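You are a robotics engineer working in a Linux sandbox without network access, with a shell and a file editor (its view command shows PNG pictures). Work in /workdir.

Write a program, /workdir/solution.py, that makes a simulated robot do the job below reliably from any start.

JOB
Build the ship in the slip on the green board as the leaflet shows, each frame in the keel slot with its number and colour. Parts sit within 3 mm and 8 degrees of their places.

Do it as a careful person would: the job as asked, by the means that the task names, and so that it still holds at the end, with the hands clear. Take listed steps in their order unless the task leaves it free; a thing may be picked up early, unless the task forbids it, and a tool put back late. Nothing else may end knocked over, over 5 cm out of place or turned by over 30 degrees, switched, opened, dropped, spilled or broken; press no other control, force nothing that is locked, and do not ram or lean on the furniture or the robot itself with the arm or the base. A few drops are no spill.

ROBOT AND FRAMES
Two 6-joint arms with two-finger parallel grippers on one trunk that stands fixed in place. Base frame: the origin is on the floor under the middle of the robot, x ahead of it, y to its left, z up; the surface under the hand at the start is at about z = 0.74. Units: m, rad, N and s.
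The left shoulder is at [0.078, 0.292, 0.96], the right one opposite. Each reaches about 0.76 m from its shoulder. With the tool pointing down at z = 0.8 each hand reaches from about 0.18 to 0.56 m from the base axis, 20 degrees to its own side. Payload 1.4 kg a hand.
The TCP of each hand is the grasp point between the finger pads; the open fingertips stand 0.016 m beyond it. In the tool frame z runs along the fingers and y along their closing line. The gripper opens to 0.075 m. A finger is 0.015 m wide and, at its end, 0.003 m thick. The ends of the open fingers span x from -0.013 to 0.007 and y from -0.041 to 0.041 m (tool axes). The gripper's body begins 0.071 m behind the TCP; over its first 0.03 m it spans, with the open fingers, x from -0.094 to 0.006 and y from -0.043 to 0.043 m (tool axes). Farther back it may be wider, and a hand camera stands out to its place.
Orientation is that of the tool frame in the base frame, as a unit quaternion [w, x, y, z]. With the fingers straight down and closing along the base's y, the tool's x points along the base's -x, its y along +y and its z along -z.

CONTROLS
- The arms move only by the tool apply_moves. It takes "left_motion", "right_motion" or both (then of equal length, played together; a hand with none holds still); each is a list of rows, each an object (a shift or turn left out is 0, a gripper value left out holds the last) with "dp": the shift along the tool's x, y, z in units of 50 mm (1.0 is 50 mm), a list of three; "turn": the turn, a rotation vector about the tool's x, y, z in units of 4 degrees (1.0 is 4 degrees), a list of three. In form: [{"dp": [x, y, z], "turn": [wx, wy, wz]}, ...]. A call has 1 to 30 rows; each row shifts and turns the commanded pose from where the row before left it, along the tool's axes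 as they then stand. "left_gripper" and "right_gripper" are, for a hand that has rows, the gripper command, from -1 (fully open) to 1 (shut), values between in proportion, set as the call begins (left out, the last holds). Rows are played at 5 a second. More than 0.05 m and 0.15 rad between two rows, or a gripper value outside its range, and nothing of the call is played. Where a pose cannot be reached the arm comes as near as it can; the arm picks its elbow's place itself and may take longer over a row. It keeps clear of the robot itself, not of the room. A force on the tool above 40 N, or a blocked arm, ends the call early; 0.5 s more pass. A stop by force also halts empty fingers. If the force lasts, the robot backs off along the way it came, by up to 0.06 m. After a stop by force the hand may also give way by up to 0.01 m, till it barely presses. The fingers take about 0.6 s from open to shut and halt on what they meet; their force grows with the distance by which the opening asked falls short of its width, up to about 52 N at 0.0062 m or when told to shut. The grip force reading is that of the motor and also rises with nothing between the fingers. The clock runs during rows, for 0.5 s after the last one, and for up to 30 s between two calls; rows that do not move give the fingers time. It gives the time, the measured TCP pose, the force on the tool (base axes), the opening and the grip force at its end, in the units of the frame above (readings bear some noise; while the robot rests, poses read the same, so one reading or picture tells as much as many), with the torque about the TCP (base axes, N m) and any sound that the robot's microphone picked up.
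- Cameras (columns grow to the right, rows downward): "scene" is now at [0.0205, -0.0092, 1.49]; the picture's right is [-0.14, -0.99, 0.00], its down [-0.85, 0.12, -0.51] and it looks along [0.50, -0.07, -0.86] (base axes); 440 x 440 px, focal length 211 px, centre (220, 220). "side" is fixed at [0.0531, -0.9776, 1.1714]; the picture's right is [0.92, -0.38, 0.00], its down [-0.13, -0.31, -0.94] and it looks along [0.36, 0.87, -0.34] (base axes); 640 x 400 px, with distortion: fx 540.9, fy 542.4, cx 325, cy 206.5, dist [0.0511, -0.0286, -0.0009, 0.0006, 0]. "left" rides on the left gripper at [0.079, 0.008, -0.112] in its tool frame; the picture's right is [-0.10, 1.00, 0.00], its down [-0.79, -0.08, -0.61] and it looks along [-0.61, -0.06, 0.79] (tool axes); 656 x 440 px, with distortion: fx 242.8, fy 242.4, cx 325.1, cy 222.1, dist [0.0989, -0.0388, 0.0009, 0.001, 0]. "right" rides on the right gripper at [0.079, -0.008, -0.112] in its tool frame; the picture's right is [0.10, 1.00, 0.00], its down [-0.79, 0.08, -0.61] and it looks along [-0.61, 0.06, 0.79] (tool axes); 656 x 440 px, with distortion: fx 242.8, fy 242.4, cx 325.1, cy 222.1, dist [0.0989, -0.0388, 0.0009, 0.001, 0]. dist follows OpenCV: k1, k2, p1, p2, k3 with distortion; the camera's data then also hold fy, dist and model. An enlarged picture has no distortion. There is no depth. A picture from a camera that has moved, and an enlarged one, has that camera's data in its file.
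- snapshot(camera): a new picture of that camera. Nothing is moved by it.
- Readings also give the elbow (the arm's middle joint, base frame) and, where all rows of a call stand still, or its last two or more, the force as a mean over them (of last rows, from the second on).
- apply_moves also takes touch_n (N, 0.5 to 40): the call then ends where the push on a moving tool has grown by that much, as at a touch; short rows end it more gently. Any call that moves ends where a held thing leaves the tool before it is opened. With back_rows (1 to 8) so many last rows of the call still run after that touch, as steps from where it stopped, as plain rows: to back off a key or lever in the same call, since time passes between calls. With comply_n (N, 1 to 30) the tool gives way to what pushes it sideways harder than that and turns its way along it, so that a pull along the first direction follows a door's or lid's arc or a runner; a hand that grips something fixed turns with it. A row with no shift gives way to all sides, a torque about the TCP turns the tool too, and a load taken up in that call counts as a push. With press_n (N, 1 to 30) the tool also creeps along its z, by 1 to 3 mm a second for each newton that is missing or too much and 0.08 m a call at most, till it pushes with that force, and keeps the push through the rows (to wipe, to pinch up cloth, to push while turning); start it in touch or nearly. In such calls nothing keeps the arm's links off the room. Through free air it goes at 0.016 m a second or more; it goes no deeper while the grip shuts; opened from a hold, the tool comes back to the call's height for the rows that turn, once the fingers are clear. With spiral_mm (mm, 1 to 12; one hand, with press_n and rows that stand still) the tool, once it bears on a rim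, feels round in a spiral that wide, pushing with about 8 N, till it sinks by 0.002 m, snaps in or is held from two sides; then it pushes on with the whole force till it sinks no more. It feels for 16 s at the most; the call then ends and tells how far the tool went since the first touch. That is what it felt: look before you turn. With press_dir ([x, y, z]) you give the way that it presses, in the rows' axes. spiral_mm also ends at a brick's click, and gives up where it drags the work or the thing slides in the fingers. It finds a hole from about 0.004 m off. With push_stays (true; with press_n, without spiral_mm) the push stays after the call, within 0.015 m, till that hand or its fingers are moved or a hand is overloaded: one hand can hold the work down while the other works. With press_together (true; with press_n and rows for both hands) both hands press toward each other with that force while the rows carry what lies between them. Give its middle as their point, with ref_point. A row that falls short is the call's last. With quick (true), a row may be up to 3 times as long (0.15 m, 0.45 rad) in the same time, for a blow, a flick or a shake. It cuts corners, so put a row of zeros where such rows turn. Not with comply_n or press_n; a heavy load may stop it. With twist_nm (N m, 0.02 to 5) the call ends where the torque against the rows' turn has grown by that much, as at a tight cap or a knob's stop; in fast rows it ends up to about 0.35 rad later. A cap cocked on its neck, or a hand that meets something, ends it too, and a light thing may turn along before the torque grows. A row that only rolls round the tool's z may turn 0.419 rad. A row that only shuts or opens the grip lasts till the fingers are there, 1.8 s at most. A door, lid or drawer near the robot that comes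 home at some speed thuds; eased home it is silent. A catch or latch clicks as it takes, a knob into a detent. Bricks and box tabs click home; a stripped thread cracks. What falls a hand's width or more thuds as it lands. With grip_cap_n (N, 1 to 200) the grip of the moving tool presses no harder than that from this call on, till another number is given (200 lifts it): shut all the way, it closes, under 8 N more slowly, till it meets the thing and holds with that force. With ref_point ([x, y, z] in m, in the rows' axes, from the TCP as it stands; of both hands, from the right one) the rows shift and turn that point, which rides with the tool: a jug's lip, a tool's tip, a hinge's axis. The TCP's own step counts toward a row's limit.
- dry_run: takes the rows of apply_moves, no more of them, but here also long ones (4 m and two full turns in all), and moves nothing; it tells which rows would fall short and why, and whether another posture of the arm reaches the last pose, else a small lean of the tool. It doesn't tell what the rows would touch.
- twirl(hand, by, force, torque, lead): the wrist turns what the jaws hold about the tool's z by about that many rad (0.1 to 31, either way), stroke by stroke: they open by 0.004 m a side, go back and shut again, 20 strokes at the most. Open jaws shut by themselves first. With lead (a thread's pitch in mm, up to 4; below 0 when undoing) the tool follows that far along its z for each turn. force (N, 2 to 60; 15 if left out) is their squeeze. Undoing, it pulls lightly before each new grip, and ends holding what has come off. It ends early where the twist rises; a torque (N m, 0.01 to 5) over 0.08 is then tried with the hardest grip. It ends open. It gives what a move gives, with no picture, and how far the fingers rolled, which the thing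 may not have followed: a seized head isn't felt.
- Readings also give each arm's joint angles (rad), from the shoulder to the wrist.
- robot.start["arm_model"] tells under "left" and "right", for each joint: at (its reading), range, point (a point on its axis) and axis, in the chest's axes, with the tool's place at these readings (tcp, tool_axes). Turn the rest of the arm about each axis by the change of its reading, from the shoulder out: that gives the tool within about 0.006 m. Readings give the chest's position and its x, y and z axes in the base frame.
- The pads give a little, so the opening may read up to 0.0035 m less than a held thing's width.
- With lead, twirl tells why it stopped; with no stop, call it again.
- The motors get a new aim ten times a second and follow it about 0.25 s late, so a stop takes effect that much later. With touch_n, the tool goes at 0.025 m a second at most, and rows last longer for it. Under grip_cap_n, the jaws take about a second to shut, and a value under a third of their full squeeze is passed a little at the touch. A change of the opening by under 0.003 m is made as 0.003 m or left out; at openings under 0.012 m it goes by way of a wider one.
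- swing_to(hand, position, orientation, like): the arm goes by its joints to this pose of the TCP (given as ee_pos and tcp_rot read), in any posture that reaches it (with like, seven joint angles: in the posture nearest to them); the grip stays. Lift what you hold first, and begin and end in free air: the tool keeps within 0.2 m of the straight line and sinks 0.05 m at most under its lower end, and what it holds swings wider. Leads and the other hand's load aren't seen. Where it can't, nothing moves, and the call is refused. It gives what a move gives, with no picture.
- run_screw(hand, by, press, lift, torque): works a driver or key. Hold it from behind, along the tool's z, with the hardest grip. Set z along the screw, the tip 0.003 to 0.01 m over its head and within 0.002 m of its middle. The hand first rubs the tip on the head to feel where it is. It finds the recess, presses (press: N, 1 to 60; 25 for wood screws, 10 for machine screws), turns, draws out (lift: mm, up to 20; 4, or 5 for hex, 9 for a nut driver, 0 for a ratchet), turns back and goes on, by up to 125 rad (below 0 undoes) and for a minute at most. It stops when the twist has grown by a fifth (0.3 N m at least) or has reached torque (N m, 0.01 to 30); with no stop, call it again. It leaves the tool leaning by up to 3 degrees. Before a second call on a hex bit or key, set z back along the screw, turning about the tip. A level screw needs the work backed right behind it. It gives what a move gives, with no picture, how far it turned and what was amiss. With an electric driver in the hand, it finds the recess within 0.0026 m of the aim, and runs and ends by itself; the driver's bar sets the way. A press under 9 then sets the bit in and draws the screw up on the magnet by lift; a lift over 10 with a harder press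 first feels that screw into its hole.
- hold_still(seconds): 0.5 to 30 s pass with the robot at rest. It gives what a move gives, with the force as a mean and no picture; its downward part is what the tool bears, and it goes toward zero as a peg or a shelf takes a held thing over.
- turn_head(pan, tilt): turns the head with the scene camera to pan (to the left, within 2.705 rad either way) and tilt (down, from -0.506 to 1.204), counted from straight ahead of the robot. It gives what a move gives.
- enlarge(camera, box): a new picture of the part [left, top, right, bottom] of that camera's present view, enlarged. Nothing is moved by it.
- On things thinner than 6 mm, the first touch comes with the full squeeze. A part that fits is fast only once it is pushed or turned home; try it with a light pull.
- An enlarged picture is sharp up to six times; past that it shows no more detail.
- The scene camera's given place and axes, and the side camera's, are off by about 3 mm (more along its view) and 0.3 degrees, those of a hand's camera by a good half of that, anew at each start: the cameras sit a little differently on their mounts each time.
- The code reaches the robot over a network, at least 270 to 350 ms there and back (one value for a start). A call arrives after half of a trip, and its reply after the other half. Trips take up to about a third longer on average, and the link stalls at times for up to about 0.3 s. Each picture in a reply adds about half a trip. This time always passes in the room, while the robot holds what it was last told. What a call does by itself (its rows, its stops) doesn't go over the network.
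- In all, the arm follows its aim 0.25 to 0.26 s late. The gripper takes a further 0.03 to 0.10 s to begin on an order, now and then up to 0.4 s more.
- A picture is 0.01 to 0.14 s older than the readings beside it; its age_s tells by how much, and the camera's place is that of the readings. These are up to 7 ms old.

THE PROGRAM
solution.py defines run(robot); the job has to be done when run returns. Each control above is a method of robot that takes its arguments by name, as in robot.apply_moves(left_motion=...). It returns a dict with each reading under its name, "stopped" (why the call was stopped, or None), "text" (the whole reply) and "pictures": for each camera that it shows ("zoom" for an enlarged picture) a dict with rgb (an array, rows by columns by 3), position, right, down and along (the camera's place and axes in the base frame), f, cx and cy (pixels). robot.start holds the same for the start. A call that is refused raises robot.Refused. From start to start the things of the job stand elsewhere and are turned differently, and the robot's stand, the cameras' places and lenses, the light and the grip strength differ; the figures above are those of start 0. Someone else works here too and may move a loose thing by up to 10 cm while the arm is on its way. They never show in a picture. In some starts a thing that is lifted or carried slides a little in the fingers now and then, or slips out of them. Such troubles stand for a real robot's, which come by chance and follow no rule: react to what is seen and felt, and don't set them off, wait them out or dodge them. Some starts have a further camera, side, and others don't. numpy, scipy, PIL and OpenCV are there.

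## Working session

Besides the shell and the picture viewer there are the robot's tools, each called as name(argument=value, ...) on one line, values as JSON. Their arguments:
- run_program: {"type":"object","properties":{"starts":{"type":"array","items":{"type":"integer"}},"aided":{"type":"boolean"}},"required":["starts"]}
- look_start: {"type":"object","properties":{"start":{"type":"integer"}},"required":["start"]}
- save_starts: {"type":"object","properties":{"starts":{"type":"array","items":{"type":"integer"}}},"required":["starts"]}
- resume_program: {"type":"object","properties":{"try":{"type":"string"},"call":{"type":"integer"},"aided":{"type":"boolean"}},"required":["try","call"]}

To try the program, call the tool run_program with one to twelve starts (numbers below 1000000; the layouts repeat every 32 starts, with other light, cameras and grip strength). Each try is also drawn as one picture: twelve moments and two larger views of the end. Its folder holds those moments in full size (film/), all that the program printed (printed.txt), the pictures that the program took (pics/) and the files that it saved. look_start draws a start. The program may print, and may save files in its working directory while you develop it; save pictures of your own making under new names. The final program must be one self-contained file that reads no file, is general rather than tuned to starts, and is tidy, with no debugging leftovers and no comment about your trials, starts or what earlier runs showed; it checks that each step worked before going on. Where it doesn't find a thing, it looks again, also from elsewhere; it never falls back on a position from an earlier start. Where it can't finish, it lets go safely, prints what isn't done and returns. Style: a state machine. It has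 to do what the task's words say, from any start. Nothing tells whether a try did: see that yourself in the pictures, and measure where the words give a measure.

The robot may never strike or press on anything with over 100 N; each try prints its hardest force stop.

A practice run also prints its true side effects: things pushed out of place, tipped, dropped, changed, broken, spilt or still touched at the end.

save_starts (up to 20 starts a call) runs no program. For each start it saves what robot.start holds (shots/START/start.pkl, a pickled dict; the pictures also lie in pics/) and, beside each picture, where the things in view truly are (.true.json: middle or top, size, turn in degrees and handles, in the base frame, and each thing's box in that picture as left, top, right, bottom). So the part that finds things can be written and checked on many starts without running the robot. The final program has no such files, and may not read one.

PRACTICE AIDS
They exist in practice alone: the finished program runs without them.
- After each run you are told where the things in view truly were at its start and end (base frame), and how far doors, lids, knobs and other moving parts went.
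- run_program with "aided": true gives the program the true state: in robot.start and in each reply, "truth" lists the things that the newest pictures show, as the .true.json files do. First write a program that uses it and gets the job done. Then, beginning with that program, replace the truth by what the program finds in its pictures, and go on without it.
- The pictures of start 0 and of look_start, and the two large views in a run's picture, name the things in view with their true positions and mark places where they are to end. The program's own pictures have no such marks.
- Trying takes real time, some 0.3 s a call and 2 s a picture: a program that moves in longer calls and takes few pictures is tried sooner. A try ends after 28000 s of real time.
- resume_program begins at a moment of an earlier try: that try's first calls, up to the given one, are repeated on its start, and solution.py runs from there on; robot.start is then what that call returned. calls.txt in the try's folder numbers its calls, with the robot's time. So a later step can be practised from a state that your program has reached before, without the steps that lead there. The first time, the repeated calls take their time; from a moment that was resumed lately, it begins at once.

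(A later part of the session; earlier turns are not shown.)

```bash
cd /workdir && cat dbg.py t49.py t50.py t45.py mk.sh build.sh
```

```text
# ---- development instrumentation
import os, time, pickle, traceback
LIMIT = int(os.environ.get('X', 0)) or __LIMIT__
RESUME = __RESUME__
DROPS = __DROPS__
REAL_LIMIT = __REAL__
_states = open('states.pkl', 'wb')
_log = open('log.txt', 'w', buffering=1)
_looks = open('looks.pkl', 'wb'); _n = [0]; _moves = open('moves.pkl', 'wb')
np.set_printoptions(precision=1, suppress=True, linewidth=250)
def L(*a): print(*a, file=_log)
def _overlay(view, fit):
    im = np.clip(view.rgb, 0, 255).astype(np.uint8)[:, :, ::-1].copy()
    for m in fit.marks:
        if m.view is not view: continue
        for p, a in zip(view.project(apply(m.body.pose, m.own)), m.agreement()):
            c = (0, 0, 255) if a < 0.4 else ((255, 255, 0) if m.printed else ((255, 0, 0) if m.body not in fit.free else (255, 0, 255)))
            x, y = np.rint(p).astype(int); im[max(y, 0):y + 2, max(x, 0):x + 2] = c
    return im
class _Robot:
    def __init__(s, r): s.r, s.start, s.Refused, s.calls, s.last, s.drop = r, r.start, r.Refused, 0, r.start, None
    def __getattr__(s, k):
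        def f(**kw):
            if k == 'apply_moves' and s.drop is not None:
                m = next(a for a in kw if a.endswith('motion')); n = int(s.drop * len(kw[m])); s.drop = None
                if n: f(**{m: kw[m][:n]})
                out = f(**{m: [{}] * 2, m.replace('motion', 'gripper'): 0.0 if s.last[m.replace('motion', 'grip_width')] < 0.02 else -1.0})
                out = f(**{m: [{}] * 4, m.replace('motion', 'gripper'): 1.0})
                L('   INJECTED DROP'); return dict(out, stopped='the held thing left the tool')
            s.calls += 1; out = getattr(s.r, k)(**kw)
            if k != 'enlarge': pickle.dump((s.calls, k, kw, {a: b for a, b in out.items() if a != 'pictures'}), _moves); _moves.flush()
            if 'truth' in out: s.truth = out['truth']
            if k == 'apply_moves':
                s.last = out
                if out['stopped']: L('   STOP', out['stopped'])
            return out
        return f
def _nodes(B): return {'board': B.bench.board, 'slip': B.bench.slip, 'left': B.arms[0].tool, 'right': B.arms[1].tool, **{p.name: p for p in B.bench.parts}}
_PART, _ARM = 'seated failures astray merit unsearched tried'.split(), 'drift fresh lag command parked calibrated q width'.split()
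def _snap(B, name):
    N = _nodes(B); key = {id(n): k for k, n in N.items()}; K = lambda n: key.get(id(n)); p = B.plan
    return dict(calls=B.robot.calls, state=name, nodes={k: (n.local, K(n.parent)) for k, n in N.items()}, head=B.bench.head and B.bench.head.local,
                parts={p.name: {a: copy.copy(getattr(p, a)) for a in _PART} for p in B.bench.parts},
                arms=[dict({k: copy.copy(getattr(a, k)) for k in _ARM}, error=a.linkage.error, doubt=a.linkage.doubt, camera=a.camera.local) for a in B.arms],
                arm=B.arm and B.arm.hand, part=K(B.part), anchor=B.anchor, aim=B.aim.copy(), fetched=[K(p) for p in B.fetched],
                plan=p and (p.cost, p.arm.hand, p.grip, p.width, (K(p.place.host), *p.place[1:])))
def _restore(B, S):
    N = _nodes(B); A = {a.hand: a for a in B.arms}
    for k, (local, parent) in S['nodes'].items(): N[k].local, N[k].parent = local, N.get(parent)
    if S['head'] is not None: B.bench.head = Node(S['head'])
    for k, d in S['parts'].items(): N[k].__dict__.update(d)
    for a, d in zip(B.arms, S['arms']):
        d = dict(d); a.linkage.error, a.linkage.doubt, a.camera.local = d.pop('error'), d.pop('doubt'), d.pop('camera'); a.__dict__.update(d)
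        for finger, side in zip(a.fingers, (1, -1)): finger.local = pose((0, side * a.width / 2, 0))
    B.arm, B.part, B.anchor, B.aim, B.fetched = A.get(S['arm']), N.get(S['part']), S['anchor'], S['aim'], [N[k] for k in S['fetched']]
    if S['plan']: c, h, g, w, pl = S['plan']; B.plan = Plan(c, A[h], g, w, Place(N[pl[0]], *pl[1:]))
def _load(run, calls, state=None):
    with open(f'/workdir/runs/{run}/states.pkl', 'rb') as f:
        while True:
            S = pickle.load(f)
            if S['calls'] == calls and state in (None, S['state']): return S
def _wrap(B):
    global Fit
    F0 = Fit
    class Fit(F0):
        def __init__(s, views, bodies, watched, free, reaches, starts=24):
            super().__init__(views, bodies, watched, free, reaches, starts)
            arm = next((a for a in B.arms if a.tool in free), None)
            if arm:
                _n[0] += 1; cv2.imwrite(f'f{_n[0]:03d}.jpg', _overlay(views[0], s), [1, 85])
                for v in views[1:]: cv2.imwrite(f'{"w" if v.camera is arm.camera else "h"}{_n[0]:03d}.jpg', _overlay(v, s), [1, 85])
                if 0: pickle.dump((_n[0], B.robot.calls, B.part.name, views[0].f, views[0].centre, views[0].gain, views[0].camera.pose, cv2.imencode('.jpg', np.clip(views[0].rgb, 0, 255).astype(np.uint8), [1, 95])[1], {**{p.name: p.pose for p in B.bench.known_parts()}, 'board': B.bench.board.pose, 'f0': arm.fingers[0].pose, 'f1': arm.fingers[1].pose}, B.anchor is not None), _looks); _looks.flush()
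                t = pose_twist(inv(s.base[arm.tool]) @ arm.tool.local)
                st = s.support(B.bench.landmarks + [p for p in B.bench.parts if p.seated], [v for v in views if v.camera is arm.camera])
                txt = f'   f{_n[0]:03d} v{len(views)} tool{t[:3] / MM}{t[3:] / DEG} st {st[0]:.2f}/{st[1]}'
                for node in free:
                    if node is not arm.tool and node is not B.bench.head:
                        t = pose_twist(inv(s.base[node]) @ node.local); su = s.support([node] if node is not arm.camera else arm.fingers, views[:1])
                        if su[1] or node is B.part: txt += f' | {getattr(node, "name", "cam")} {su[0]:.2f}/{su[1]} {t[:3] / MM}{t[3:] / DEG}'
                        if views[-1].camera is not arm.camera and node is B.part: su = s.support([node], views[-1:]); txt += f' head {su[0]:.2f}/{su[1]}'
                L(txt)
    def state(name):
        f = getattr(B, name)
        def g():
            L(f'[{B.robot.calls} t={B.robot.last.get("time", 0):.0f} real={time.time() - t0:.0f} cpu={time.process_time():.0f}] {name} {B.part.name if B.part else ""}')
            pickle.dump(_snap(B, name), _states); _states.flush()
            if name == 'choose' and (sum(p.seated for p in B.bench.parts) >= LIMIT or time.time() - t0 > REAL_LIMIT): return B.finish
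            if name == 'carry' and DROPS and B.plan.place.host is B.part.host and B.part.name not in dropped and _rng.random() < DROPS:
                dropped.append(B.part.name); B.robot.drop = _rng.random()
            try: out = f()
            except Exception as e: L('   EXC', repr(e)); raise
            if name == 'check' and 'truth' in B.robot.__dict__:
                th = B.robot.truth; th = th['things'] if isinstance(th, dict) else th
                me = apply(B.part.pose, B.part.shape.middle); t = min(th, key=lambda t: norm(t['centre'] - me))
                L('   TRUTH', t['name'], t['centre'], t.get('foot_top_z'), t['yaw'], t['tilt'], 'mine', me / MM)
            if name == 'survey':
                L('   missing', [f'{p.name} {p.merit:.2f}' for p in B.bench.parts if p.merit < SURE and not p.seated])
            if name == 'comb': L(f'   merit {B.part.merit:.2f}', apply(B.part.pose, B.part.shape.middle) / MM, f'tilt {tilt_of(B.part.pose) / DEG:.0f}')
            if name == 'choose' and B.plan and out.__name__ in ('approach', 'calibrate'):
                p = B.plan; L(f'   plan {B.part.name} {p.arm.hand} cost {p.cost:.1f} spot {apply(p.grip, PAD) / MM} lean {np.degrees(np.arcsin(-p.grip[2, 0])):.0f} to {getattr(p.place.host, "name", "board/slip")} {p.place.local[:3, 3] / MM}')
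            return out
        g.__name__ = name; setattr(B, name, g)
    t0 = time.time(); dropped = []; _rng = np.random.default_rng()
    for name in __STATES__: state(name)
    dp0 = B.depth
    def depth():
        B.gaps = off0
        try: return dp0()
        finally: B.gaps = gaps
    B.depth = depth
    off0 = B.gaps; ta0 = B.tool_at; gate = [0]
    def tool_at(g): gate[0] = g[0]; return ta0(g)
    def gaps():
        g = off0(); pl = B.plan.place; t = pose_twist(inv(pl.host.pose @ pl.local) @ B.part.pose); G = g / MM; long = np.ptp(B.part.kind.ends)
        if gate[1:] != [_n[0]]: L(f'      gate {gate[0]:g} f{_n[0]:03d} {G[0]}{G[1] if long else ""} r{t[3:] / DEG} aim {B.aim[:1 + bool(long), :2].ravel() / MM} d {(B.arm.aimed_pose() - B.arm.tool.pose)[:3, 3] / MM} F {np.array(B.robot.last[B.arm.hand + "_force"])} w {B.arm.width / MM:.1f}')
        gate[1:] = [_n[0]]
        return g
    B.gaps = gaps; B.tool_at = tool_at
def run(robot):
    if RESUME: robot.start = pickle.load(open(f'/workdir/runs/{RESUME[0]}/start.pkl', 'rb'))
    pickle.dump(robot.start, open('start.pkl', 'wb'))
    B = Builder(_Robot(robot)); _wrap(B)
    if RESUME:
        S = _load(*RESUME); _restore(B, S); B.robot.calls = S['calls']; first = B.prepare
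        def prepare(): B.prepare = first; return getattr(B, S['state'])
        B.prepare = prepare
    try: B.run()
    except Exception as e: L(traceback.format_exc()); print('CRASH', repr(e))
# rebuild a Builder from a run's state, offline
from dev import *
import re
src=open('dbg.py').read()
for fn in ('_nodes','_restore'):
    exec(re.search(rf'def {fn}\(.*?(?=\n\S)',src,re.S)[0])
class R: pass
def builder(run,S):
    r=R(); r.start=pickle.load(open(f'runs/{run}/start.pkl','rb')); B=Builder(r); _restore(B,S); return B
if __name__=='__main__':
    S=[s for s in states('030_start2') if s['state']=='choose']
    B=builder('030_start2',S[2]); bench,arms=B.bench,B.arms
    part=bench.parts[15]; print(part.name,part.pose,part.rest)
    own=own_costs(arms[0],part,bench.board.pose); print(own)
    c=own+grip_costs(arms,part,part.pose,bench.relief(but=part),own<np.inf); print(c.min())
    print(hemmed_in(bench,arms))
from t49 import *
S=[s for s in states('030_start2') if s['state']=='choose']
for k in (0,2):
    B=builder('030_start2',S[k]); bench,arms=B.bench,B.arms
    part=bench.parts[15]; own=own_costs(arms[0],part,bench.board.pose); relief=bench.relief(but=part)
    low=np.flatnonzero(part.grip_rests==1)
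    # twins that point down
    for arm in arms[1:]:
        for i in low[::2]:
            T=part.pose@part.grips[:,i]; up=np.argmax(np.abs(T[:,2,1])<0.01)
            for j in np.flatnonzero((np.abs(T[:,2,1])<0.01)&(T[:,2,2]<-.3)):
                q,ok=arm.linkage.solve(T[j][None]); jt=arm.linkage.chain(q)[2]
                q2,ok2=arm.linkage.solve(raised(T[j],0.04)[None],q)
                room,gap=room_at(arm,q,arm.skin(0.024),relief)
                if norm(jt[0,3]-jt[0,1])<.53 and T[j,0,2]>.2: print(k,arm.hand,i,j,'z',T[j,:3,2],ok,q[0],'stretch %.3f'%norm(jt[0,3]-jt[0,1]),strain(arm.linkage,q),room,gap)
from t43 import *
run,whole=sys.argv[1],int(sys.argv[2]); tiles=range(whole+1,int(sys.argv[3])+1); names=sys.argv[4].split(',')
W,view=replay(run,whole,tiles); t0=time.time()
for p in W.parts: p.astray=p.name in names
W.survey(view)
for p in W.parts:
    if p.astray or p.merit<SURE: print(p.name,round(p.merit,2),apply(p.pose,p.shape.middle)/MM,round(yaw_of(p.pose)/DEG),round(tilt_of(p.pose)/DEG),'rest',p.rest)
print(time.time()-t0)
cv2.imwrite(f'v/o_{run}.png',overlay(view,Fit([view],W.bodies(),W.known_parts(),{},[.002]),1.0))
#!/bin/bash
# [R="'030_start1',57,'approach'"] [D=0.2] [T=4500] mk.sh LIMIT: dev build with instrumentation
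cd /workdir
ST=$(python3 - <<'P'
import re
s=open('src/80_build.py').read(); a=s.index('# --- states'); b=s.index('# ---',a+10)
print(re.findall(r'def (\w+)\(self\)',s[a:b]))
P
)
sed "s/__LIMIT__/${1:-19}/; s/__RESUME__/(${R})/; s/__DROPS__/${D:-0}/; s/__REAL__/${T:-4500}/; s/__STATES__/$ST/" dbg.py > v/dbg_.py
./build.sh v/dbg_.py
#!/bin/bash
# usage: build.sh [extra file]
cd /workdir; cat $(ls src/*.py | sort) $1 > solution.py; python3 -m py_compile solution.py && wc -l solution.py
```

```bash
cd /workdir && sed -n '/^    def resting(self/,$p' src/30_kit.py; cat t43.py dev.py; ./lg 031_start24 | head -80 | cut -c1-220
```

```text
    def resting(self, turns):
        """Poses on a level floor, for the part turned by so much."""
        tipped, shape = rot(turns), self.shape
        lowest = (shape.points @ tipped[:, 2].T).min(0)
        return pose(-(tipped @ shape.middle) * (1, 1, 0) - np.outer(lowest, (0, 0, 1)), tipped)

    def standing_grips(self):
        """Yields the grips for the upright part: the tool's pose, the width, how bad it is, and the rest it is for."""
        spots, (best, span) = np.array(self.kind.spots) * MM, self.kind.lean
        for spot, (yaw, width), lean in itertools.product(spots, self.kind.widths.items(), LEANS):
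            dislike = ((lean - best) / span) ** 2 + 3 * (lean > 52) + norm(spot - spots[0]) / 0.03
            yield pose(spot, tool_turn(yaw * DEG, lean * DEG)) @ pose(-PAD), width * MM, dislike, 0

    def low_grips(self):
        """The same for the part on a side: the fingers close along the axis of its fall, with their tips low."""
        catches = np.reshape(self.kind.catches, (-1, 3)) * MM
        for rest, (fall, width) in enumerate(self.kind.falls.items(), 1):
            yaws = np.arctan2(fall[1], fall[0]) + np.array([-0.5, 0.5]) * np.pi
            for catch, yaw, lean, lift in itertools.product(catches, yaws, LOW_LEANS, (0, 0.0015)):
                turn = tool_turn(yaw, lean * DEG)
                tips = FINGERTIP @ turn.T
                tip = np.r_[tips[tips[:, 2] < tips[:, 2].min() + 0.0005, :2].mean(0), tips[:, 2].min()]
                x, y, z = apply(self.rests[rest], catch)
                grip = inv(self.rests[rest]) @ pose((x, y, max(z - 0.006, 0.0013) + lift) - tip, turn)
                yield grip, width * MM, 5 + 1500 * (catch[2] - catches[0, 2]) + 4500 * lift, rest

    @property
    def found(self):
        return bool(self.merit > 0)

    @property
    def rest(self):
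        """Which of its rests the part is nearest to; 0 is upright."""
        return np.argmax((self.rests[:, None] @ self.spins)[..., 2, :3].dot(self.pose[2, :3]).max(1))

    def leeway(self, shift, turn, pivot, axes=np.eye(3)):
        """Like the plain leeway, but without the spin of a round part, which no picture shows."""
        return leeway(shift, turn, pivot, axes) * np.r_[1, 1, 1, 1, 1, not self.round][:, None]

    def slippage(self, scale):
        """How the held part may have moved between the pads.

        A frame that is held by its faces shows only its edge, which tells little: it is just let sink and swivel.
        """
        hand = inv(self.local)
        shift, turn = np.array([0.6, 0.25, 0.6]) * MM * scale, np.array([0.4, 1 + self.long, 0.6]) * DEG * scale
        if self.is_frame and abs(hand[1, 1]) > 0.9:
            shift, turn = shift * 0.7 / scale, turn / (scale ** 0.7, 1, scale ** 0.7)
        sinking = np.r_[0.0005 * (scale - 1) * self.pose[2, :3], 0, 0, 0]
        return np.c_[self.leeway(shift, turn, apply(hand, PAD), hand[:3, :3]), sinking]

    def play(self):
        play = np.array(self.kind.play)
        return leeway(play[:3] * MM, play[3:] * DEG)

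    def ends(self, grips):
        """The leading and the trailing end for each grip: the end on the camera's side leads."""
        ends = np.outer(self.kind.ends, (0, MM, 0))
        return np.where(grips[..., 1:2, :1] < 0, ends, ends[::-1])


def kit(slip):
    """All parts, in the leaflet's order."""
    keel = Part("keel", KEEL, keel_shape(), slip, (0, 0, GROOVE_FLOOR))
    frames = [Part(f"frame {n}", frame_kind(n), frame_shape(n), keel, (0, slot_y(n), 15.7)) for n in BANDS]
    aft = Part("aft deck", AFT_DECK, aft_deck_shape(), keel, (0, 79, DECK_LEVEL))
    fore = Part("fore deck", FORE_DECK, fore_deck_shape(), keel, (0, -75, DECK_LEVEL))
    return [keel, *frames, aft, fore,
            Part("deckhouse", HOUSE, house_shape(), aft, (0, 7, DECK_TOP)),
            Part("grating", GRATING, grating_shape(), fore, (0, 29, DECK_TOP)),
            Part("far cask", CASK, cask_shape(), aft, (25, -53, DECK_TOP)),
            Part("near cask", CASK, cask_shape(), aft, (-25, -53, DECK_TOP)),
            Part("capstan", CAPSTAN, capstan_shape(), fore, (0, -37, DECK_TOP)),
            Part("aft mast", MAST, mast_shape(), aft, (0, -39, DECK_TOP)),
            Part("fore mast", MAST, mast_shape(), fore, (0, -7, DECK_TOP))]


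from dev import *
def replay(run,whole,tiles,W=None):
    L=lambda n:loadpic(f'runs/{run}/pics/{n:03d}_zoom.png')
    w=L(whole); cam=Node(camera_pose(w)); W=W or Workbench(None); W.board.local,_=guess_board(View(w,cam))
    view=View(joined([L(n) for n in tiles]),cam)
    f=Fit([view],W.bodies(),[W.board,W.slip],{W.board:leeway((.006,.006,0),(0,0,.5*DEG)),cam:leeway((.003,.003,.005),.3*DEG)},[.015,.006,.003],60)
    W.head=cam
    return W,view
if __name__=='__main__':
    W,view=replay('027_start8',10,range(11,17)); W.survey(view)
    for p in W.parts[10:]: print(p.name,round(p.merit,2),apply(p.pose,p.shape.middle)/MM,round(yaw_of(p.pose)/DEG),round(tilt_of(p.pose)/DEG))
    cv2.imwrite('v/o.png',overlay(view,Fit([view],W.bodies(),W.known_parts(),{},[.002]),1.2))
import glob, json, pickle, sys, time, os
exec(compile(''.join(open(f).read() for f in sorted(glob.glob('/workdir/src/[0-8]*.py'))),'lib','exec'))
from mont import mont
np.set_printoptions(precision=2,suppress=True,linewidth=200)
def loadpic(f):
    d=json.load(open(f.replace('.png','.json'))); d['rgb']=cv2.imread(f)[:,:,::-1].copy()
    if 'dist' in d:
        K=np.array([[d['f'],0,d['cx']-.5],[0,d['fy'],d['cy']-.5],[0,0,1]]); K2=K.copy(); K2[1,1]=d['f']
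        d['rgb']=cv2.undistort(d['rgb'],K,np.array(d['dist']),None,K2)
    return d
def overlay(view,fit,s=1.0,crop=None):
    im=cv2.resize(np.clip(view.rgb,0,255).astype(np.uint8)[:,:,::-1],None,fx=s,fy=s,interpolation=cv2.INTER_CUBIC)
    for m in fit.marks:
        if m.view is not view: continue
        for p,a in zip(view.project(apply(m.body.pose,m.own)),m.agreement()):
            c=(0,0,255) if a<0.4 else ((255,255,0) if m.printed else (255,0,0))
            x,y=np.rint((p+.5)*s-.5).astype(int); im[max(y,0):y+2,max(x,0):x+2]=c
    if crop: im=im[int(crop[1]*s):int(crop[3]*s),int(crop[0]*s):int(crop[2]*s)]
    return im
def drawn(view,bodies):
    d=Drawing(view,bodies); return np.clip(d.colours[d.face]*view.gain,0,255).astype(np.uint8)[:,:,::-1]
def plot(Y,w=600,h=230):
    Y=np.array(Y); im=np.full((h,w,3),255,np.uint8); lo,hi=Y.min(),Y.max(); f=lambda v:(h-10-(v-lo)/(hi-lo)*(h-20))
    st=10**np.floor(np.log10(hi-lo)); st/=2 if (hi-lo)/st<3 else 1
    for v in np.arange(np.ceil(lo/st)*st,hi,st): cv2.line(im,(0,int(f(v))),(w,int(f(v))),(220,)*3); cv2.putText(im,f'{v:.1f}',(0,int(f(v))),0,.4,(0,0,0))
    for y,c in zip(Y.T,[(0,0,255),(0,160,0),(255,0,0),(0,160,255),(200,0,200),(0,0,0)]):
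        cv2.polylines(im,[np.c_[np.linspace(30,w-5,len(y)),f(y)].astype(np.int32)],False,c,1,cv2.LINE_AA)
    return im
def states(run):
    out=[]
    with open(f'/workdir/runs/{run}/states.pkl','rb') as f:
        while True:
            try: out.append(pickle.load(f))
            except EOFError: return out
def spose(S,name):
    T,parent=S['nodes'][name]
    return T if parent is None else spose(S,parent)@T
[0 t=0 real=0 cpu=2] prepare 
[4 t=8 real=5 cpu=2] survey 
 missing ['aft deck 1.19', 'near cask 0.75', 'capstan 1.19']
[16 t=8 real=102 cpu=22] choose 
[16 t=8 real=102 cpu=22] comb aft deck
 merit 1.19 [553.4 -417.4 755.3] tilt 0
[16 t=8 real=102 cpu=22] calibrate aft deck
 f001 v1 tool[-0.6 0.7 0.6][0.1 0.4 -0.] st 0.78/848 | cam 0.70/84 [0.1 1.2 1.1][0. 0. -0.]
 f002 v1 tool[-0.6 0.2 1.][0.2 -0.1 -0.4] st 0.84/611 | cam 0.66/87 [-0. 0.1 -0.3][0. 0. -0.]
 f003 v1 tool[0.2 -0. 1.5][0.4 0.1 -0.1] st 0.82/865 | cam 0.73/85 [0. 0.1 -0.2][0. 0. -0.]
[22 t=49 real=129 cpu=24] choose aft deck
[22 t=49 real=129 cpu=24] comb aft deck
 f004 v2 tool[-0.6 1.8 -2.7][-0.1 -0.1 0.] st 0.87/481
 merit 1.19 [553.4 -417.4 755.3] tilt 0
[25 t=54 real=135 cpu=25] choose aft deck
[25 t=54 real=135 cpu=25] comb aft deck
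 f005 v2 tool[3.2 0.7 -0.9][-0. -0.1 -0.1] st 0.92/433
 merit 1.19 [553.4 -417.4 755.3] tilt 0
[28 t=61 real=142 cpu=26] choose aft deck
[28 t=61 real=142 cpu=26] comb aft deck
 f006 v2 tool[0.7 0.1 0.1][-0.1 -0.1 0.1] st 0.85/929 | cam 0.77/78 [0.4 0.1 0.][0. 0. -0.]
 merit 1.19 [553.4 -417.4 755.3] tilt 0
[32 t=71 real=153 cpu=27] choose aft deck
[32 t=71 real=153 cpu=27] comb aft deck
 f007 v2 tool[-1.3 0.9 -0.1][-0. -0.3 -0.1] st 0.82/875 | cam 0.56/7 [0.1 0.5 0.][0. 0. 0.1]
 merit 1.19 [553.4 -417.4 755.3] tilt 0
[35 t=76 real=160 cpu=28] choose aft deck
[35 t=76 real=160 cpu=28] comb aft deck
 f008 v2 tool[-1.1 -0.2 0.2][0. -0.2 0.1] st 0.80/1165 | cam 0.75/91 [-0.1 -0.2 0.][0. 0. -0.]
 merit 1.19 [553.4 -417.4 755.3] tilt 0
[38 t=80 real=166 cpu=29] choose aft deck
[38 t=80 real=166 cpu=29] comb aft deck
 f009 v2 tool[-2.4 -1. 2.][0.1 -0.2 0.1] st 0.86/891 | cam 0.84/118 [-0.2 -0.4 0.][0. 0. 0.1]
 merit 1.19 [553.4 -417.4 755.3] tilt 0
[41 t=86 real=174 cpu=30] choose aft deck
[41 t=86 real=174 cpu=30] comb aft deck
 f010 v2 tool[0.3 0.1 1.6][0.2 -0. -0.] st 0.78/1422 | cam 0.68/133 [0.1 -0.1 0.][0. 0. -0.]
 merit 1.19 [553.4 -417.4 755.3] tilt 0
[44 t=92 real=180 cpu=31] choose aft deck
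[44 t=92 real=180 cpu=31] comb aft deck
 f011 v2 tool[0.7 2.2 1.8][-0.1 0.7 -0.2] st 0.79/1037 | cam 0.79/226 [0.1 0.6 0.][0. 0. 0.1]
 merit 1.19 [553.4 -417.4 755.3] tilt 0
[47 t=98 real=187 cpu=32] choose aft deck
[47 t=98 real=187 cpu=32] comb aft deck
 f012 v2 tool[-2. -0.7 3.5][0.3 -0.1 0.1] st 0.81/1392 | cam 0.71/100 [0.1 -0.2 0.][0. 0. -0.]
 merit 1.19 [553.4 -417.4 755.3] tilt 0
[50 t=105 real=195 cpu=33] choose aft deck
[50 t=105 real=195 cpu=33] comb aft deck
 merit 1.19 [553.4 -417.4 755.3] tilt 0
[51 t=113 real=201 cpu=33] calibrate aft deck
 f013 v1 tool[3.3 0.7 1.1][-0.1 -1.2 -0.1] st 0.80/918 | cam 0.66/84 [-1.8 -0.6 -0.][-0. -0. 0.]
 f014 v1 tool[-0.4 0.7 -0.3][0.1 -0.1 0.] st 0.83/694 | cam 0.68/84 [0. -0.1 0.3][-0. -0. 0.]
 f015 v1 tool[-0.3 1.1 0.9][-0. -0.2 -0.1] st 0.79/885 | cam 0.66/81 [-0.1 -0.1 0.3][-0. -0. 0.]
[57 t=127 real=217 cpu=35] choose aft deck
[57 t=127 real=217 cpu=35] comb aft deck
 f016 v2 tool[-3.8 -5.5 -1.7][0.6 -0. -0.] st 0.88/869
 merit 1.19 [553.4 -417.4 755.3] tilt 0
[60 t=131 real=223 cpu=36] choose aft deck
[60 t=131 real=223 cpu=36] comb aft deck
 f017 v2 tool[-0.9 -1. -0.7][0.8 0.6 -0.1] st 0.86/918
 merit 1.19 [553.4 -417.4 755.3] tilt 0
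[63 t=136 real=229 cpu=37] choose aft deck
[63 t=136 real=229 cpu=37] comb near cask
 f018 v2 tool[-1. 1.8 -1.1][-0. -0.3 -0.1] st 0.87/792 | cam 0.84/48 [-0.3 0.4 0.][0. 0. -0.]
 merit 0.84 [551. 116.2 755.8] tilt 11
[66 t=141 real=238 cpu=39] choose near cask
[66 t=141 real=238 cpu=39] comb near cask
 f019 v2 tool[-0.5 0.5 0.][0.2 0. 0.] st 0.88/958 | cam 0.83/59 [-0.2 -0.7 0.][0. 0. -0.1]
 merit 0.85 [563. 115.6 748.] tilt 97
[69 t=147 real=246 cpu=40] choose near cask
[69 t=147 real=246 cpu=40] comb near cask
 f020 v2 tool[2.4 1.8 0.4][-0.6 0.5 -0.1] st 0.86/792 | cam 0.95/141 [0.3 -0.2 0.][0. 0. 0.1]
 merit 0.93 [529.1 19.4 755.] tilt 0
[72 t=154 real=256 cpu=42] choose near cask
[72 t=154 real=256 cpu=42] comb near cask
 f021 v2 tool[-0.9 -1.6 1.4][0.5 -0.2 0.2] st 0.86/870
 merit 0.93 [529.1 19.4 755.] tilt 0
[75 t=160 real=263 cpu=43] choose near cask
[75 t=160 real=263 cpu=43] comb near cask
 f022 v2 tool[0.1 1.3 0.5][-0.2 -0.2 -0.1] st 0.80/1493 | cam 0.74/115 [0. 0. 0.][0. 0. 0.]
```

```bash
cd /workdir && cat src/40_vision.py
```

```text
# ----------------------------------------------------------------------------- seeing
# The models are drawn as a camera would see them, and their poses are changed until the drawn
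# edges and grid lines lie on those of the pictures.

TINT_SPREAD = np.array([0.5, 0.2, 0.22], np.float32)    # how far a surface may stray from its colour
TINT_STEP = np.array([0.2, 0.09, 0.11], np.float32)     # a step in colour that makes a fair edge


def tint(rgb):
    """Log brightness and two log colour ratios."""
    r, g, b = np.moveaxis(np.log(np.maximum(rgb, 0) + np.float32(10)), -1, 0)
    return np.stack([0.4 * r + 0.45 * g + 0.15 * b, r - g, b - g], -1)


def shade(up):
    """Share of a surface's colour that shows, by the upward part of its normal."""
    return np.array([0.56, 0.56, 0.5]) + np.where(up > 0, 0.46, 0.12)[:, None] * up[:, None]


def camera_pose(picture):
    axes = np.array([picture["right"], picture["down"], picture["along"]]).T
    return pose(picture["position"], square_up(axes))


class View:
    """An undistorted picture and the camera node that took it."""

    def __init__(self, picture, camera):
        self.camera = camera
        self.f, self.centre = picture["f"], np.array([picture["cx"], picture["cy"]]) - 0.5
        self.rgb = cv2.GaussianBlur(np.asarray(picture["rgb"], np.float32), (0, 0), 0.6)
        self.height, self.width = self.rgb.shape[:2]
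        self.gain = None

    def pixels(self, seen):
        return self.f * seen[..., :2] / np.maximum(seen[..., 2:], 1e-3) + self.centre

    def project(self, points):
        return self.pixels(apply(inv(self.camera.pose), points))

    def around(self, points, margin):
        """The piece of the view that shows the points, with a margin in pixels."""
        uv, size = self.project(points), np.array([self.width, self.height])
        low = np.clip(uv.min(0) - margin, 0, size - 8).astype(int)
        high = np.clip(uv.max(0) + margin, low + 8, size).astype(int)
        piece = copy.copy(self)
        piece.rgb, piece.centre = self.rgb[low[1]:high[1], low[0]:high[0]], self.centre - low
        piece.width, piece.height = high - low
        return piece

    def inside(self, uv, margin=0):
        return ((uv >= margin) & (uv <= np.array([self.width, self.height]) - 1 - margin)).all(-1)

    def sample(self, uv, image=None):
        return cv2.remap(self.rgb if image is None else image, uv.astype(np.float32), None, cv2.INTER_LINEAR,
                         borderMode=cv2.BORDER_REPLICATE)


def zoomed(robot, name, camera, points, least):
    """A view from a camera, enlarged to the piece that holds the points, but to no less than a share of the whole."""
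    lens = robot.start["pictures"][name]
    size = np.array(lens["rgb"].shape[1::-1])
    low, high = np.zeros(2), size
    if points is not None:
        seen = apply(inv(camera.pose), points)
        uv = lens["f"] * seen[:, :2] / np.maximum(seen[:, 2:], 0.02) + (lens["cx"], lens["cy"])
        low, high = np.clip(uv.min(0) - 40 * least, 0, size), np.clip(uv.max(0) + 40 * least, 0, size)
    half = size * np.clip(np.max((high - low) / size), least, 1) / 2
    middle = np.clip((low + high) / 2, half, size - half)
    box = np.rint(np.r_[middle - half, middle + half]).astype(int).tolist()
    return View(robot.enlarge(camera=name, box=box)["pictures"]["zoom"], camera)


def cut_near(loop, near=0.02):
    out = []
    for a, b in zip(loop, np.roll(loop, -1, 0)):
        if a[2] >= near:
            out.append(a)
        if (a[2] >= near) != (b[2] >= near):
            out.append(a + (b - a) * (near - a[2]) / (b[2] - a[2]))
    return np.array(out).reshape(-1, 3)


class Drawing:
    """Bodies as a view should show them: per pixel the face, and per face its colour and body."""

    def __init__(self, view, bodies):
        self.view = view
        self.nearness = np.zeros((view.height, view.width), np.float32)
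        self.face = np.zeros((view.height, view.width), np.int32)
        colours, owners = [np.zeros((1, 3))], [[-1]]
        to_camera, count = inv(view.camera.pose), 1
        for index, body in enumerate(bodies):
            T, shape = body.pose, body.shape
            self.paint(shape, to_camera @ T, count)
            colours.append(shape.colours * shade(shape.normals @ T[2, :3]))
            owners.append([index] * len(shape.normals))
            count += len(shape.normals)
        self.colours, self.owners = np.vstack(colours).astype(np.float32), np.concatenate(owners)
        if view.gain is None:
            view.gain = self.exposure()

    def paint(self, shape, T, offset):
        view, first = self.view, shape.first[:-1]
        seen, normals = apply(T, shape.points), shape.normals @ T[:3, :3].T
        plane = np.sum(seen[first] * normals, 1)
        uv = view.pixels(seen)
        near, far = np.minimum.reduceat(seen[:, 2], first), np.maximum.reduceat(seen[:, 2], first)
        low, high = np.minimum.reduceat(uv, first), np.maximum.reduceat(uv, first)
        size = np.array([view.width, view.height])
        shown = (plane < -1e-6) & (far > 0.02) & (((high >= 0) & (low < size)).all(1) | (near < 0.02))
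        for k in np.flatnonzero(shown):
            span = slice(shape.first[k], shape.first[k + 1])
            if near[k] < 0.02:
                loops = [view.pixels(cut_near(loop)) for loop in np.split(seen[span], shape.cuts[k])]
                loops = [loop for loop in loops if len(loop)]
                low[k], high[k] = np.vstack(loops).min(0), np.vstack(loops).max(0)
            else:
                loops = np.split(uv[span], shape.cuts[k]) if len(shape.cuts[k]) else [uv[span]]
            x0, y0 = max(int(low[k, 0]), 0), max(int(low[k, 1]), 0)
            x1, y1 = min(int(high[k, 0]) + 2, view.width), min(int(high[k, 1]) + 2, view.height)
            if x1 <= x0 or y1 <= y0:
                continue
            mask = np.zeros((y1 - y0, x1 - x0), np.uint8)
            cv2.fillPoly(mask, [np.rint((loop - (x0, y0)) * 8).astype(np.int32) for loop in loops], 1, shift=3)
            a, b, c = (normals[k] / plane[k]).tolist()
            xs = (np.arange(x0, x1, dtype=np.float32) - float(view.centre[0])) * (a / view.f)
            ys = (np.arange(y0, y1, dtype=np.float32) - float(view.centre[1])) * (b / view.f) + c
            nearness = np.clip(xs + ys[:, None], float(1 / far[k]), float(1 / max(near[k], 0.02)))
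            front = (nearness > self.nearness[y0:y1, x0:x1]) & mask.view(bool)
            np.copyto(self.nearness[y0:y1, x0:x1], nearness, where=front)
            np.copyto(self.face[y0:y1, x0:x1], offset + k, where=front)

    def exposure(self):
        """Per colour, how much brighter the picture is than the drawing."""
        drawn, seen = self.colours[self.face[::4, ::4]].reshape(-1, 3), self.view.rgb[::4, ::4].reshape(-1, 3)
        alike = (drawn.sum(1) > 200) & (np.abs(tint(drawn) - tint(seen)) < (0.9, 0.3, 0.35)).all(1)
        if alike.sum() < 200:
            return np.ones(3, np.float32)
        return np.median((seen[alike] + 5) / (drawn[alike] + 5), 0).astype(np.float32)

    def at(self, uv):
        x, y = np.clip(np.rint(uv).astype(int), 0, (self.view.width - 1, self.view.height - 1)).T
        return self.face[y, x], 1 / np.maximum(self.nearness[y, x], 1e-3)


def points_along(view, T, starts, ends, spacing):
    """Points spread over the segments, `spacing` pixels apart: segment, own place, pixel, direction, depth."""
    a, b = apply(T, starts), apply(T, ends)
    length = norm(b - a, axis=1)
    depth = np.maximum(np.minimum(a[:, 2], b[:, 2]), 0.1)
    counts = np.floor(length * view.f / depth / 2 + RNG.random(len(a))).astype(int)
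    which = np.repeat(np.arange(len(a)), counts)
    share = ((np.arange(len(which)) - np.repeat(np.cumsum(counts) - counts, counts) + 0.5) / counts[which])[:, None]
    own = starts[which] + share * (ends - starts)[which]
    seen = apply(T, own)
    uv = view.pixels(seen)
    step = view.pixels(seen + ((b - a)[which] / counts[which, None])) - uv
    run = np.floor(np.cumsum(np.minimum(norm(step, axis=1), spacing)) / spacing)
    keep = (np.diff(run, prepend=0) > 0) & (seen[:, 2] > 0.03) & view.inside(uv, 4)
    return which[keep], own[keep], uv[keep], unit(step[keep]), seen[keep, 2]


class Marks:
    """Points on one body's edges or grid lines, with the places across them where the picture has the like."""
    CHOICES = 4

    def __init__(self, drawing, index, body, reach, printed):
        view, shape = drawing.view, body.shape
        self.view, self.body, self.printed = view, body, printed
        T = inv(view.camera.pose) @ body.pose
        if printed:
            which, own, uv, along, depth = points_along(view, T, shape.lines[:, 0], shape.lines[:, 1], 22)
        else:
            edges = shape.edges
            sight = inv(T)[:3, 3] - edges[:, :3]
            front_a, front_b = np.sum(sight * edges[:, 6:9], 1) > 0, np.sum(sight * edges[:, 9:12], 1) > 0
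            edges = edges[np.where(edges[:, 12] > 0, front_a != front_b, front_a | front_b)]
            spacing = np.clip(norm(shape.high - shape.low) * view.f / max(T[2, 3], 0.1) / 40, 3, 9)
            which, own, uv, along, depth = points_along(view, T, edges[:, :3], edges[:, 3:6], spacing)
        across = np.c_[-along[:, 1], along[:, 0]]
        faces, depths = (np.stack(sides, 1) for sides in zip(drawing.at(uv - 2 * across), drawing.at(uv + 2 * across)))
        mine, known = drawing.owners[faces] == index, drawing.colours[faces].any(2)
        tints = tint(drawing.colours[faces])
        if printed:
            keep = mine.all(1) & (view.f * 0.02 / depth > 12)
        else:
            bulge = 0.007 * mine * edges[which, 12:]    # a round body stands out in front of its outline
            clear = (depths + bulge).min(1) > depth * (1 - 5 / view.f) - 0.0005
            keep = clear & mine.any(1) & (norm((tints[:, 1] - tints[:, 0]) / TINT_STEP, axis=1) > 0.9)
        self.own, self.uv, self.across, self.depth = own[keep], uv[keep], across[keep], depth[keep]
        if len(self.own):
            steps = int(np.clip(reach * view.f / np.median(self.depth), 2.5, 60)) + 4
            self.search(along[keep], tints[keep], known[keep], steps)

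    def search(self, along, tints, known, steps):
        """Finds the best few places for each mark, given the tints on its two sides, as far as they are known."""
        view = self.view
        offsets = np.arange(-steps, steps + 1)
        line = self.uv[:, None] + offsets[None, :, None] * self.across[:, None]
        slides = (-4, -2, 0, 2, 4) if self.printed else (-1.5, 0, 1.5)
        profile = sum(view.sample(line + slide * along[:, None]) for slide in slides) / (len(slides) * view.gain)
        colour = tint(profile)
        if self.printed:
            sides, light = np.stack([colour[:, :-6], colour[:, 6:]], 2), colour[..., 0]
            response = (light[:, 2:-4] + 2 * light[:, 3:-3] + light[:, 4:-2]) / 4 - sides[..., 0].mean(2)
            strength = np.clip((light[:, 3:-3] - sides[..., 0].max(2) - 0.02) / 0.08, 0, 1)
        else:
            sides = np.stack([colour[:, 1:-5], colour[:, 5:-1]], 2)
            response = norm(profile[:, 4:-2] - profile[:, 2:-4], axis=2)
            expected, change = (tints[:, 1:] - tints[:, :1]) / TINT_STEP, (colour[:, 4:-2] - colour[:, 2:-4]) / TINT_STEP
            step = np.where(known.all(1)[:, None], np.sum(change * unit(expected), 2), 0.7 * norm(change, axis=2))
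            strength = np.clip((step - 0.15) / (0.35 * np.minimum(norm(expected, axis=2), 4)), 0, 1)
        stray = (sides - tints[:, None]) / TINT_SPREAD * known[:, None, :, None]
        stray[..., 0] *= np.where(stray[..., 0] < 0, 0.7, 1)            # shadows are common
        strength = strength / (1 + (np.sum(stray ** 2, (2, 3)) / 5) ** 2)
        left, middle, right = response[:, :-2], response[:, 1:-1], response[:, 2:]
        strength = strength[:, 1:-1] * ((middle > left) & (middle >= right)) * view.inside(line[:, 4:-4], 2)
        place = offsets[4:-4] + 0.5 * (left - right) / np.minimum(left - 2 * middle + right, -1e-6)
        best = np.argsort(-strength, axis=1)[:, :self.CHOICES]
        self.strength = np.take_along_axis(strength, best, 1)
        self.offset = np.where(self.strength > 0, np.take_along_axis(place, best, 1), 0)

    def slope(self, node):
        """How the marks move across themselves, in pixels, for a twist of the node in its own axes."""
        sign = int(self.body.rides_on(node)) - int(self.view.camera.rides_on(node))
        if sign == 0:
            return np.zeros((len(self.own), 6))
        ray = (self.uv - self.view.centre) / self.view.f
        push = np.c_[self.across, -np.sum(self.across * ray, 1)] * (self.view.f / self.depth)[:, None]
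        to_node = inv(node.pose)
        push = push @ (to_node @ self.view.camera.pose)[:3, :3].T
        return sign * np.c_[push, np.cross(apply(to_node @ self.body.pose, self.own), push)]

    def misses(self):
        return self.offset - np.sum((self.view.project(apply(self.body.pose, self.own)) - self.uv) * self.across, 1)[:, None]

    def agreement(self):
        """For each mark, from 0 to 1, how well the picture bears it out."""
        width = np.maximum(1.0, 0.0003 * self.view.f / self.depth)[:, None]
        return np.max(np.minimum(2 * self.strength, 1) * np.exp(-0.5 * (self.misses() / width) ** 2), 1)


def leeway(shift, turn, pivot=(0, 0, 0), axes=np.eye(3)):
    """The twists by which a node may well be off: shifts along `axes` and turns about them through `pivot`."""
    shift, turn = axes * np.broadcast_to(shift, 3), axes * np.broadcast_to(turn, 3)
    return np.block([[shift, skew(pivot) @ turn], [np.zeros((3, 3)), turn]])


class Fit:
    """Moves the nodes in `free` (node: leeway) until the bodies in `watched` match the views."""

    def __init__(self, views, bodies, watched, free, reaches, starts=24):
        self.free = free
        self.base = {node: node.local for node in free}
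        self.spans = dict(zip(free, np.split(np.arange(sum(b.shape[1] for b in free.values())),
                                             np.cumsum([b.shape[1] for b in free.values()]))))
        self.x = np.zeros(sum(len(span) for span in self.spans.values()))
        self.spread = np.eye(len(self.x))
        for stage, reach in enumerate(reaches):
            self.marks = []
            for view in views:
                drawing = Drawing(view, bodies)
                for body in watched:
                    for printed in (False, True)[:1 + bool(len(body.shape.lines))]:
                        marks = Marks(drawing, bodies.index(body), body, reach, printed)
                        if len(marks.own):
                            self.marks.append(marks)
            if self.marks and free:
                self.solve(reach, starts if stage == 0 else 1)

    def solve(self, reach, starts):
        marks = self.marks
        slope = np.vstack([np.hstack([m.slope(node) @ basis for node, basis in self.free.items()]) for m in marks])
        offset = np.vstack([m.offset for m in marks]) + (slope @ self.x)[:, None]
        strength = np.vstack([m.strength for m in marks])
        per_metre = np.concatenate([m.view.f / m.depth for m in marks])
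        fine = np.hypot(0.5, 0.00012 * per_metre)
        x = self.x + RNG.standard_normal((starts, len(self.x))) * (np.arange(starts) > 0)[:, None]
        widest = reach / (4 if starts > 1 else 2.5)
        for blur in np.r_[np.geomspace(widest, 0.0001, 10), 0, 0, 0]:
            width = np.hypot(fine, blur * per_metre)
            miss = offset - (x @ slope.T)[:, :, None]
            like = strength * np.exp(-0.5 * (miss / width[:, None]) ** 2)
            share = like / (like.sum(2, keepdims=True) + 0.1)
            weight = 0.25 / width ** 2
            normal = np.einsum("sn,ni,nj->sij", share.sum(2) * weight, slope, slope, optimize=True) + np.eye(x.shape[1])
            x = np.linalg.solve(normal, ((np.sum(share * offset, 2) * weight) @ slope)[..., None])[..., 0]
        best = np.argmax(0.25 * np.log(like.sum(2) + 0.1).sum(1) - 0.5 * np.sum(x * x, 1))
        self.x, self.spread = x[best], inv(normal[best])
        for node, basis in self.free.items():
            node.local = self.base[node] @ twist_pose(basis @ self.x[self.spans[node]])

    def undo(self):
        for node, local in self.base.items():
            node.local = local

    def covariance(self, node):
        span = self.spans[node]
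        return self.free[node] @ self.spread[np.ix_(span, span)] @ self.free[node].T

    def support(self, bodies=None, views=None):
        """The share of the marks that the pictures bear out, and how many marks there are."""
        values = [m.agreement() for m in self.marks if m.body in (bodies or [m.body]) and m.view in (views or [m.view])]
        values = np.concatenate(values) if values else np.zeros(0)
        return values.sum() / (len(values) + 3), len(values)


def match_colours(view, bodies, tool, basis):
    """Moves a tool that may be far off, within its leeway, until its camera sees the drawn colours."""
    drawing = Drawing(view, bodies)
    uv = RNG.random((2500, 2)) * (view.width - 1, view.height - 1)
    face, depth = drawing.at(uv)
    fixed = np.array([not body.rides_on(tool) for body in bodies] + [False])
    keep = fixed[drawing.owners[face]]
    points = (np.c_[(uv - view.centre) / view.f, np.ones(len(uv))] * depth[:, None])[keep]
    expected = tint(drawing.colours[face[keep]])
    free = (fixed[drawing.owners[drawing.face]] | (drawing.face == 0)).astype(np.float32)
    seen = tint(cv2.GaussianBlur(view.rgb, (0, 0), 1.5) / view.gain)
    mount, middle, spread = view.camera.local, np.zeros(6), np.eye(6)
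    for count in (1200, 500, 400, 300, 300, 300, 300):
        tries = RNG.multivariate_normal(middle, spread, count)
        uv = view.pixels(apply(inv(twist_pose(tries @ basis.T) @ mount) @ mount, points))
        weight = view.inside(uv) * view.sample(uv, free)
        stray = np.sum(((view.sample(uv, seen) - expected) / TINT_SPREAD) ** 2, 2)
        score = np.sum(weight / (1 + stray / 3), 1) / (weight.sum(1) + 20) - 0.0005 * np.sum(tries ** 2, 1)
        best = tries[np.argsort(-score)[:30]]
        middle, spread = best.mean(0), 1.5 * np.cov(best.T)
    tool.local = tool.local @ twist_pose(basis @ middle)
```

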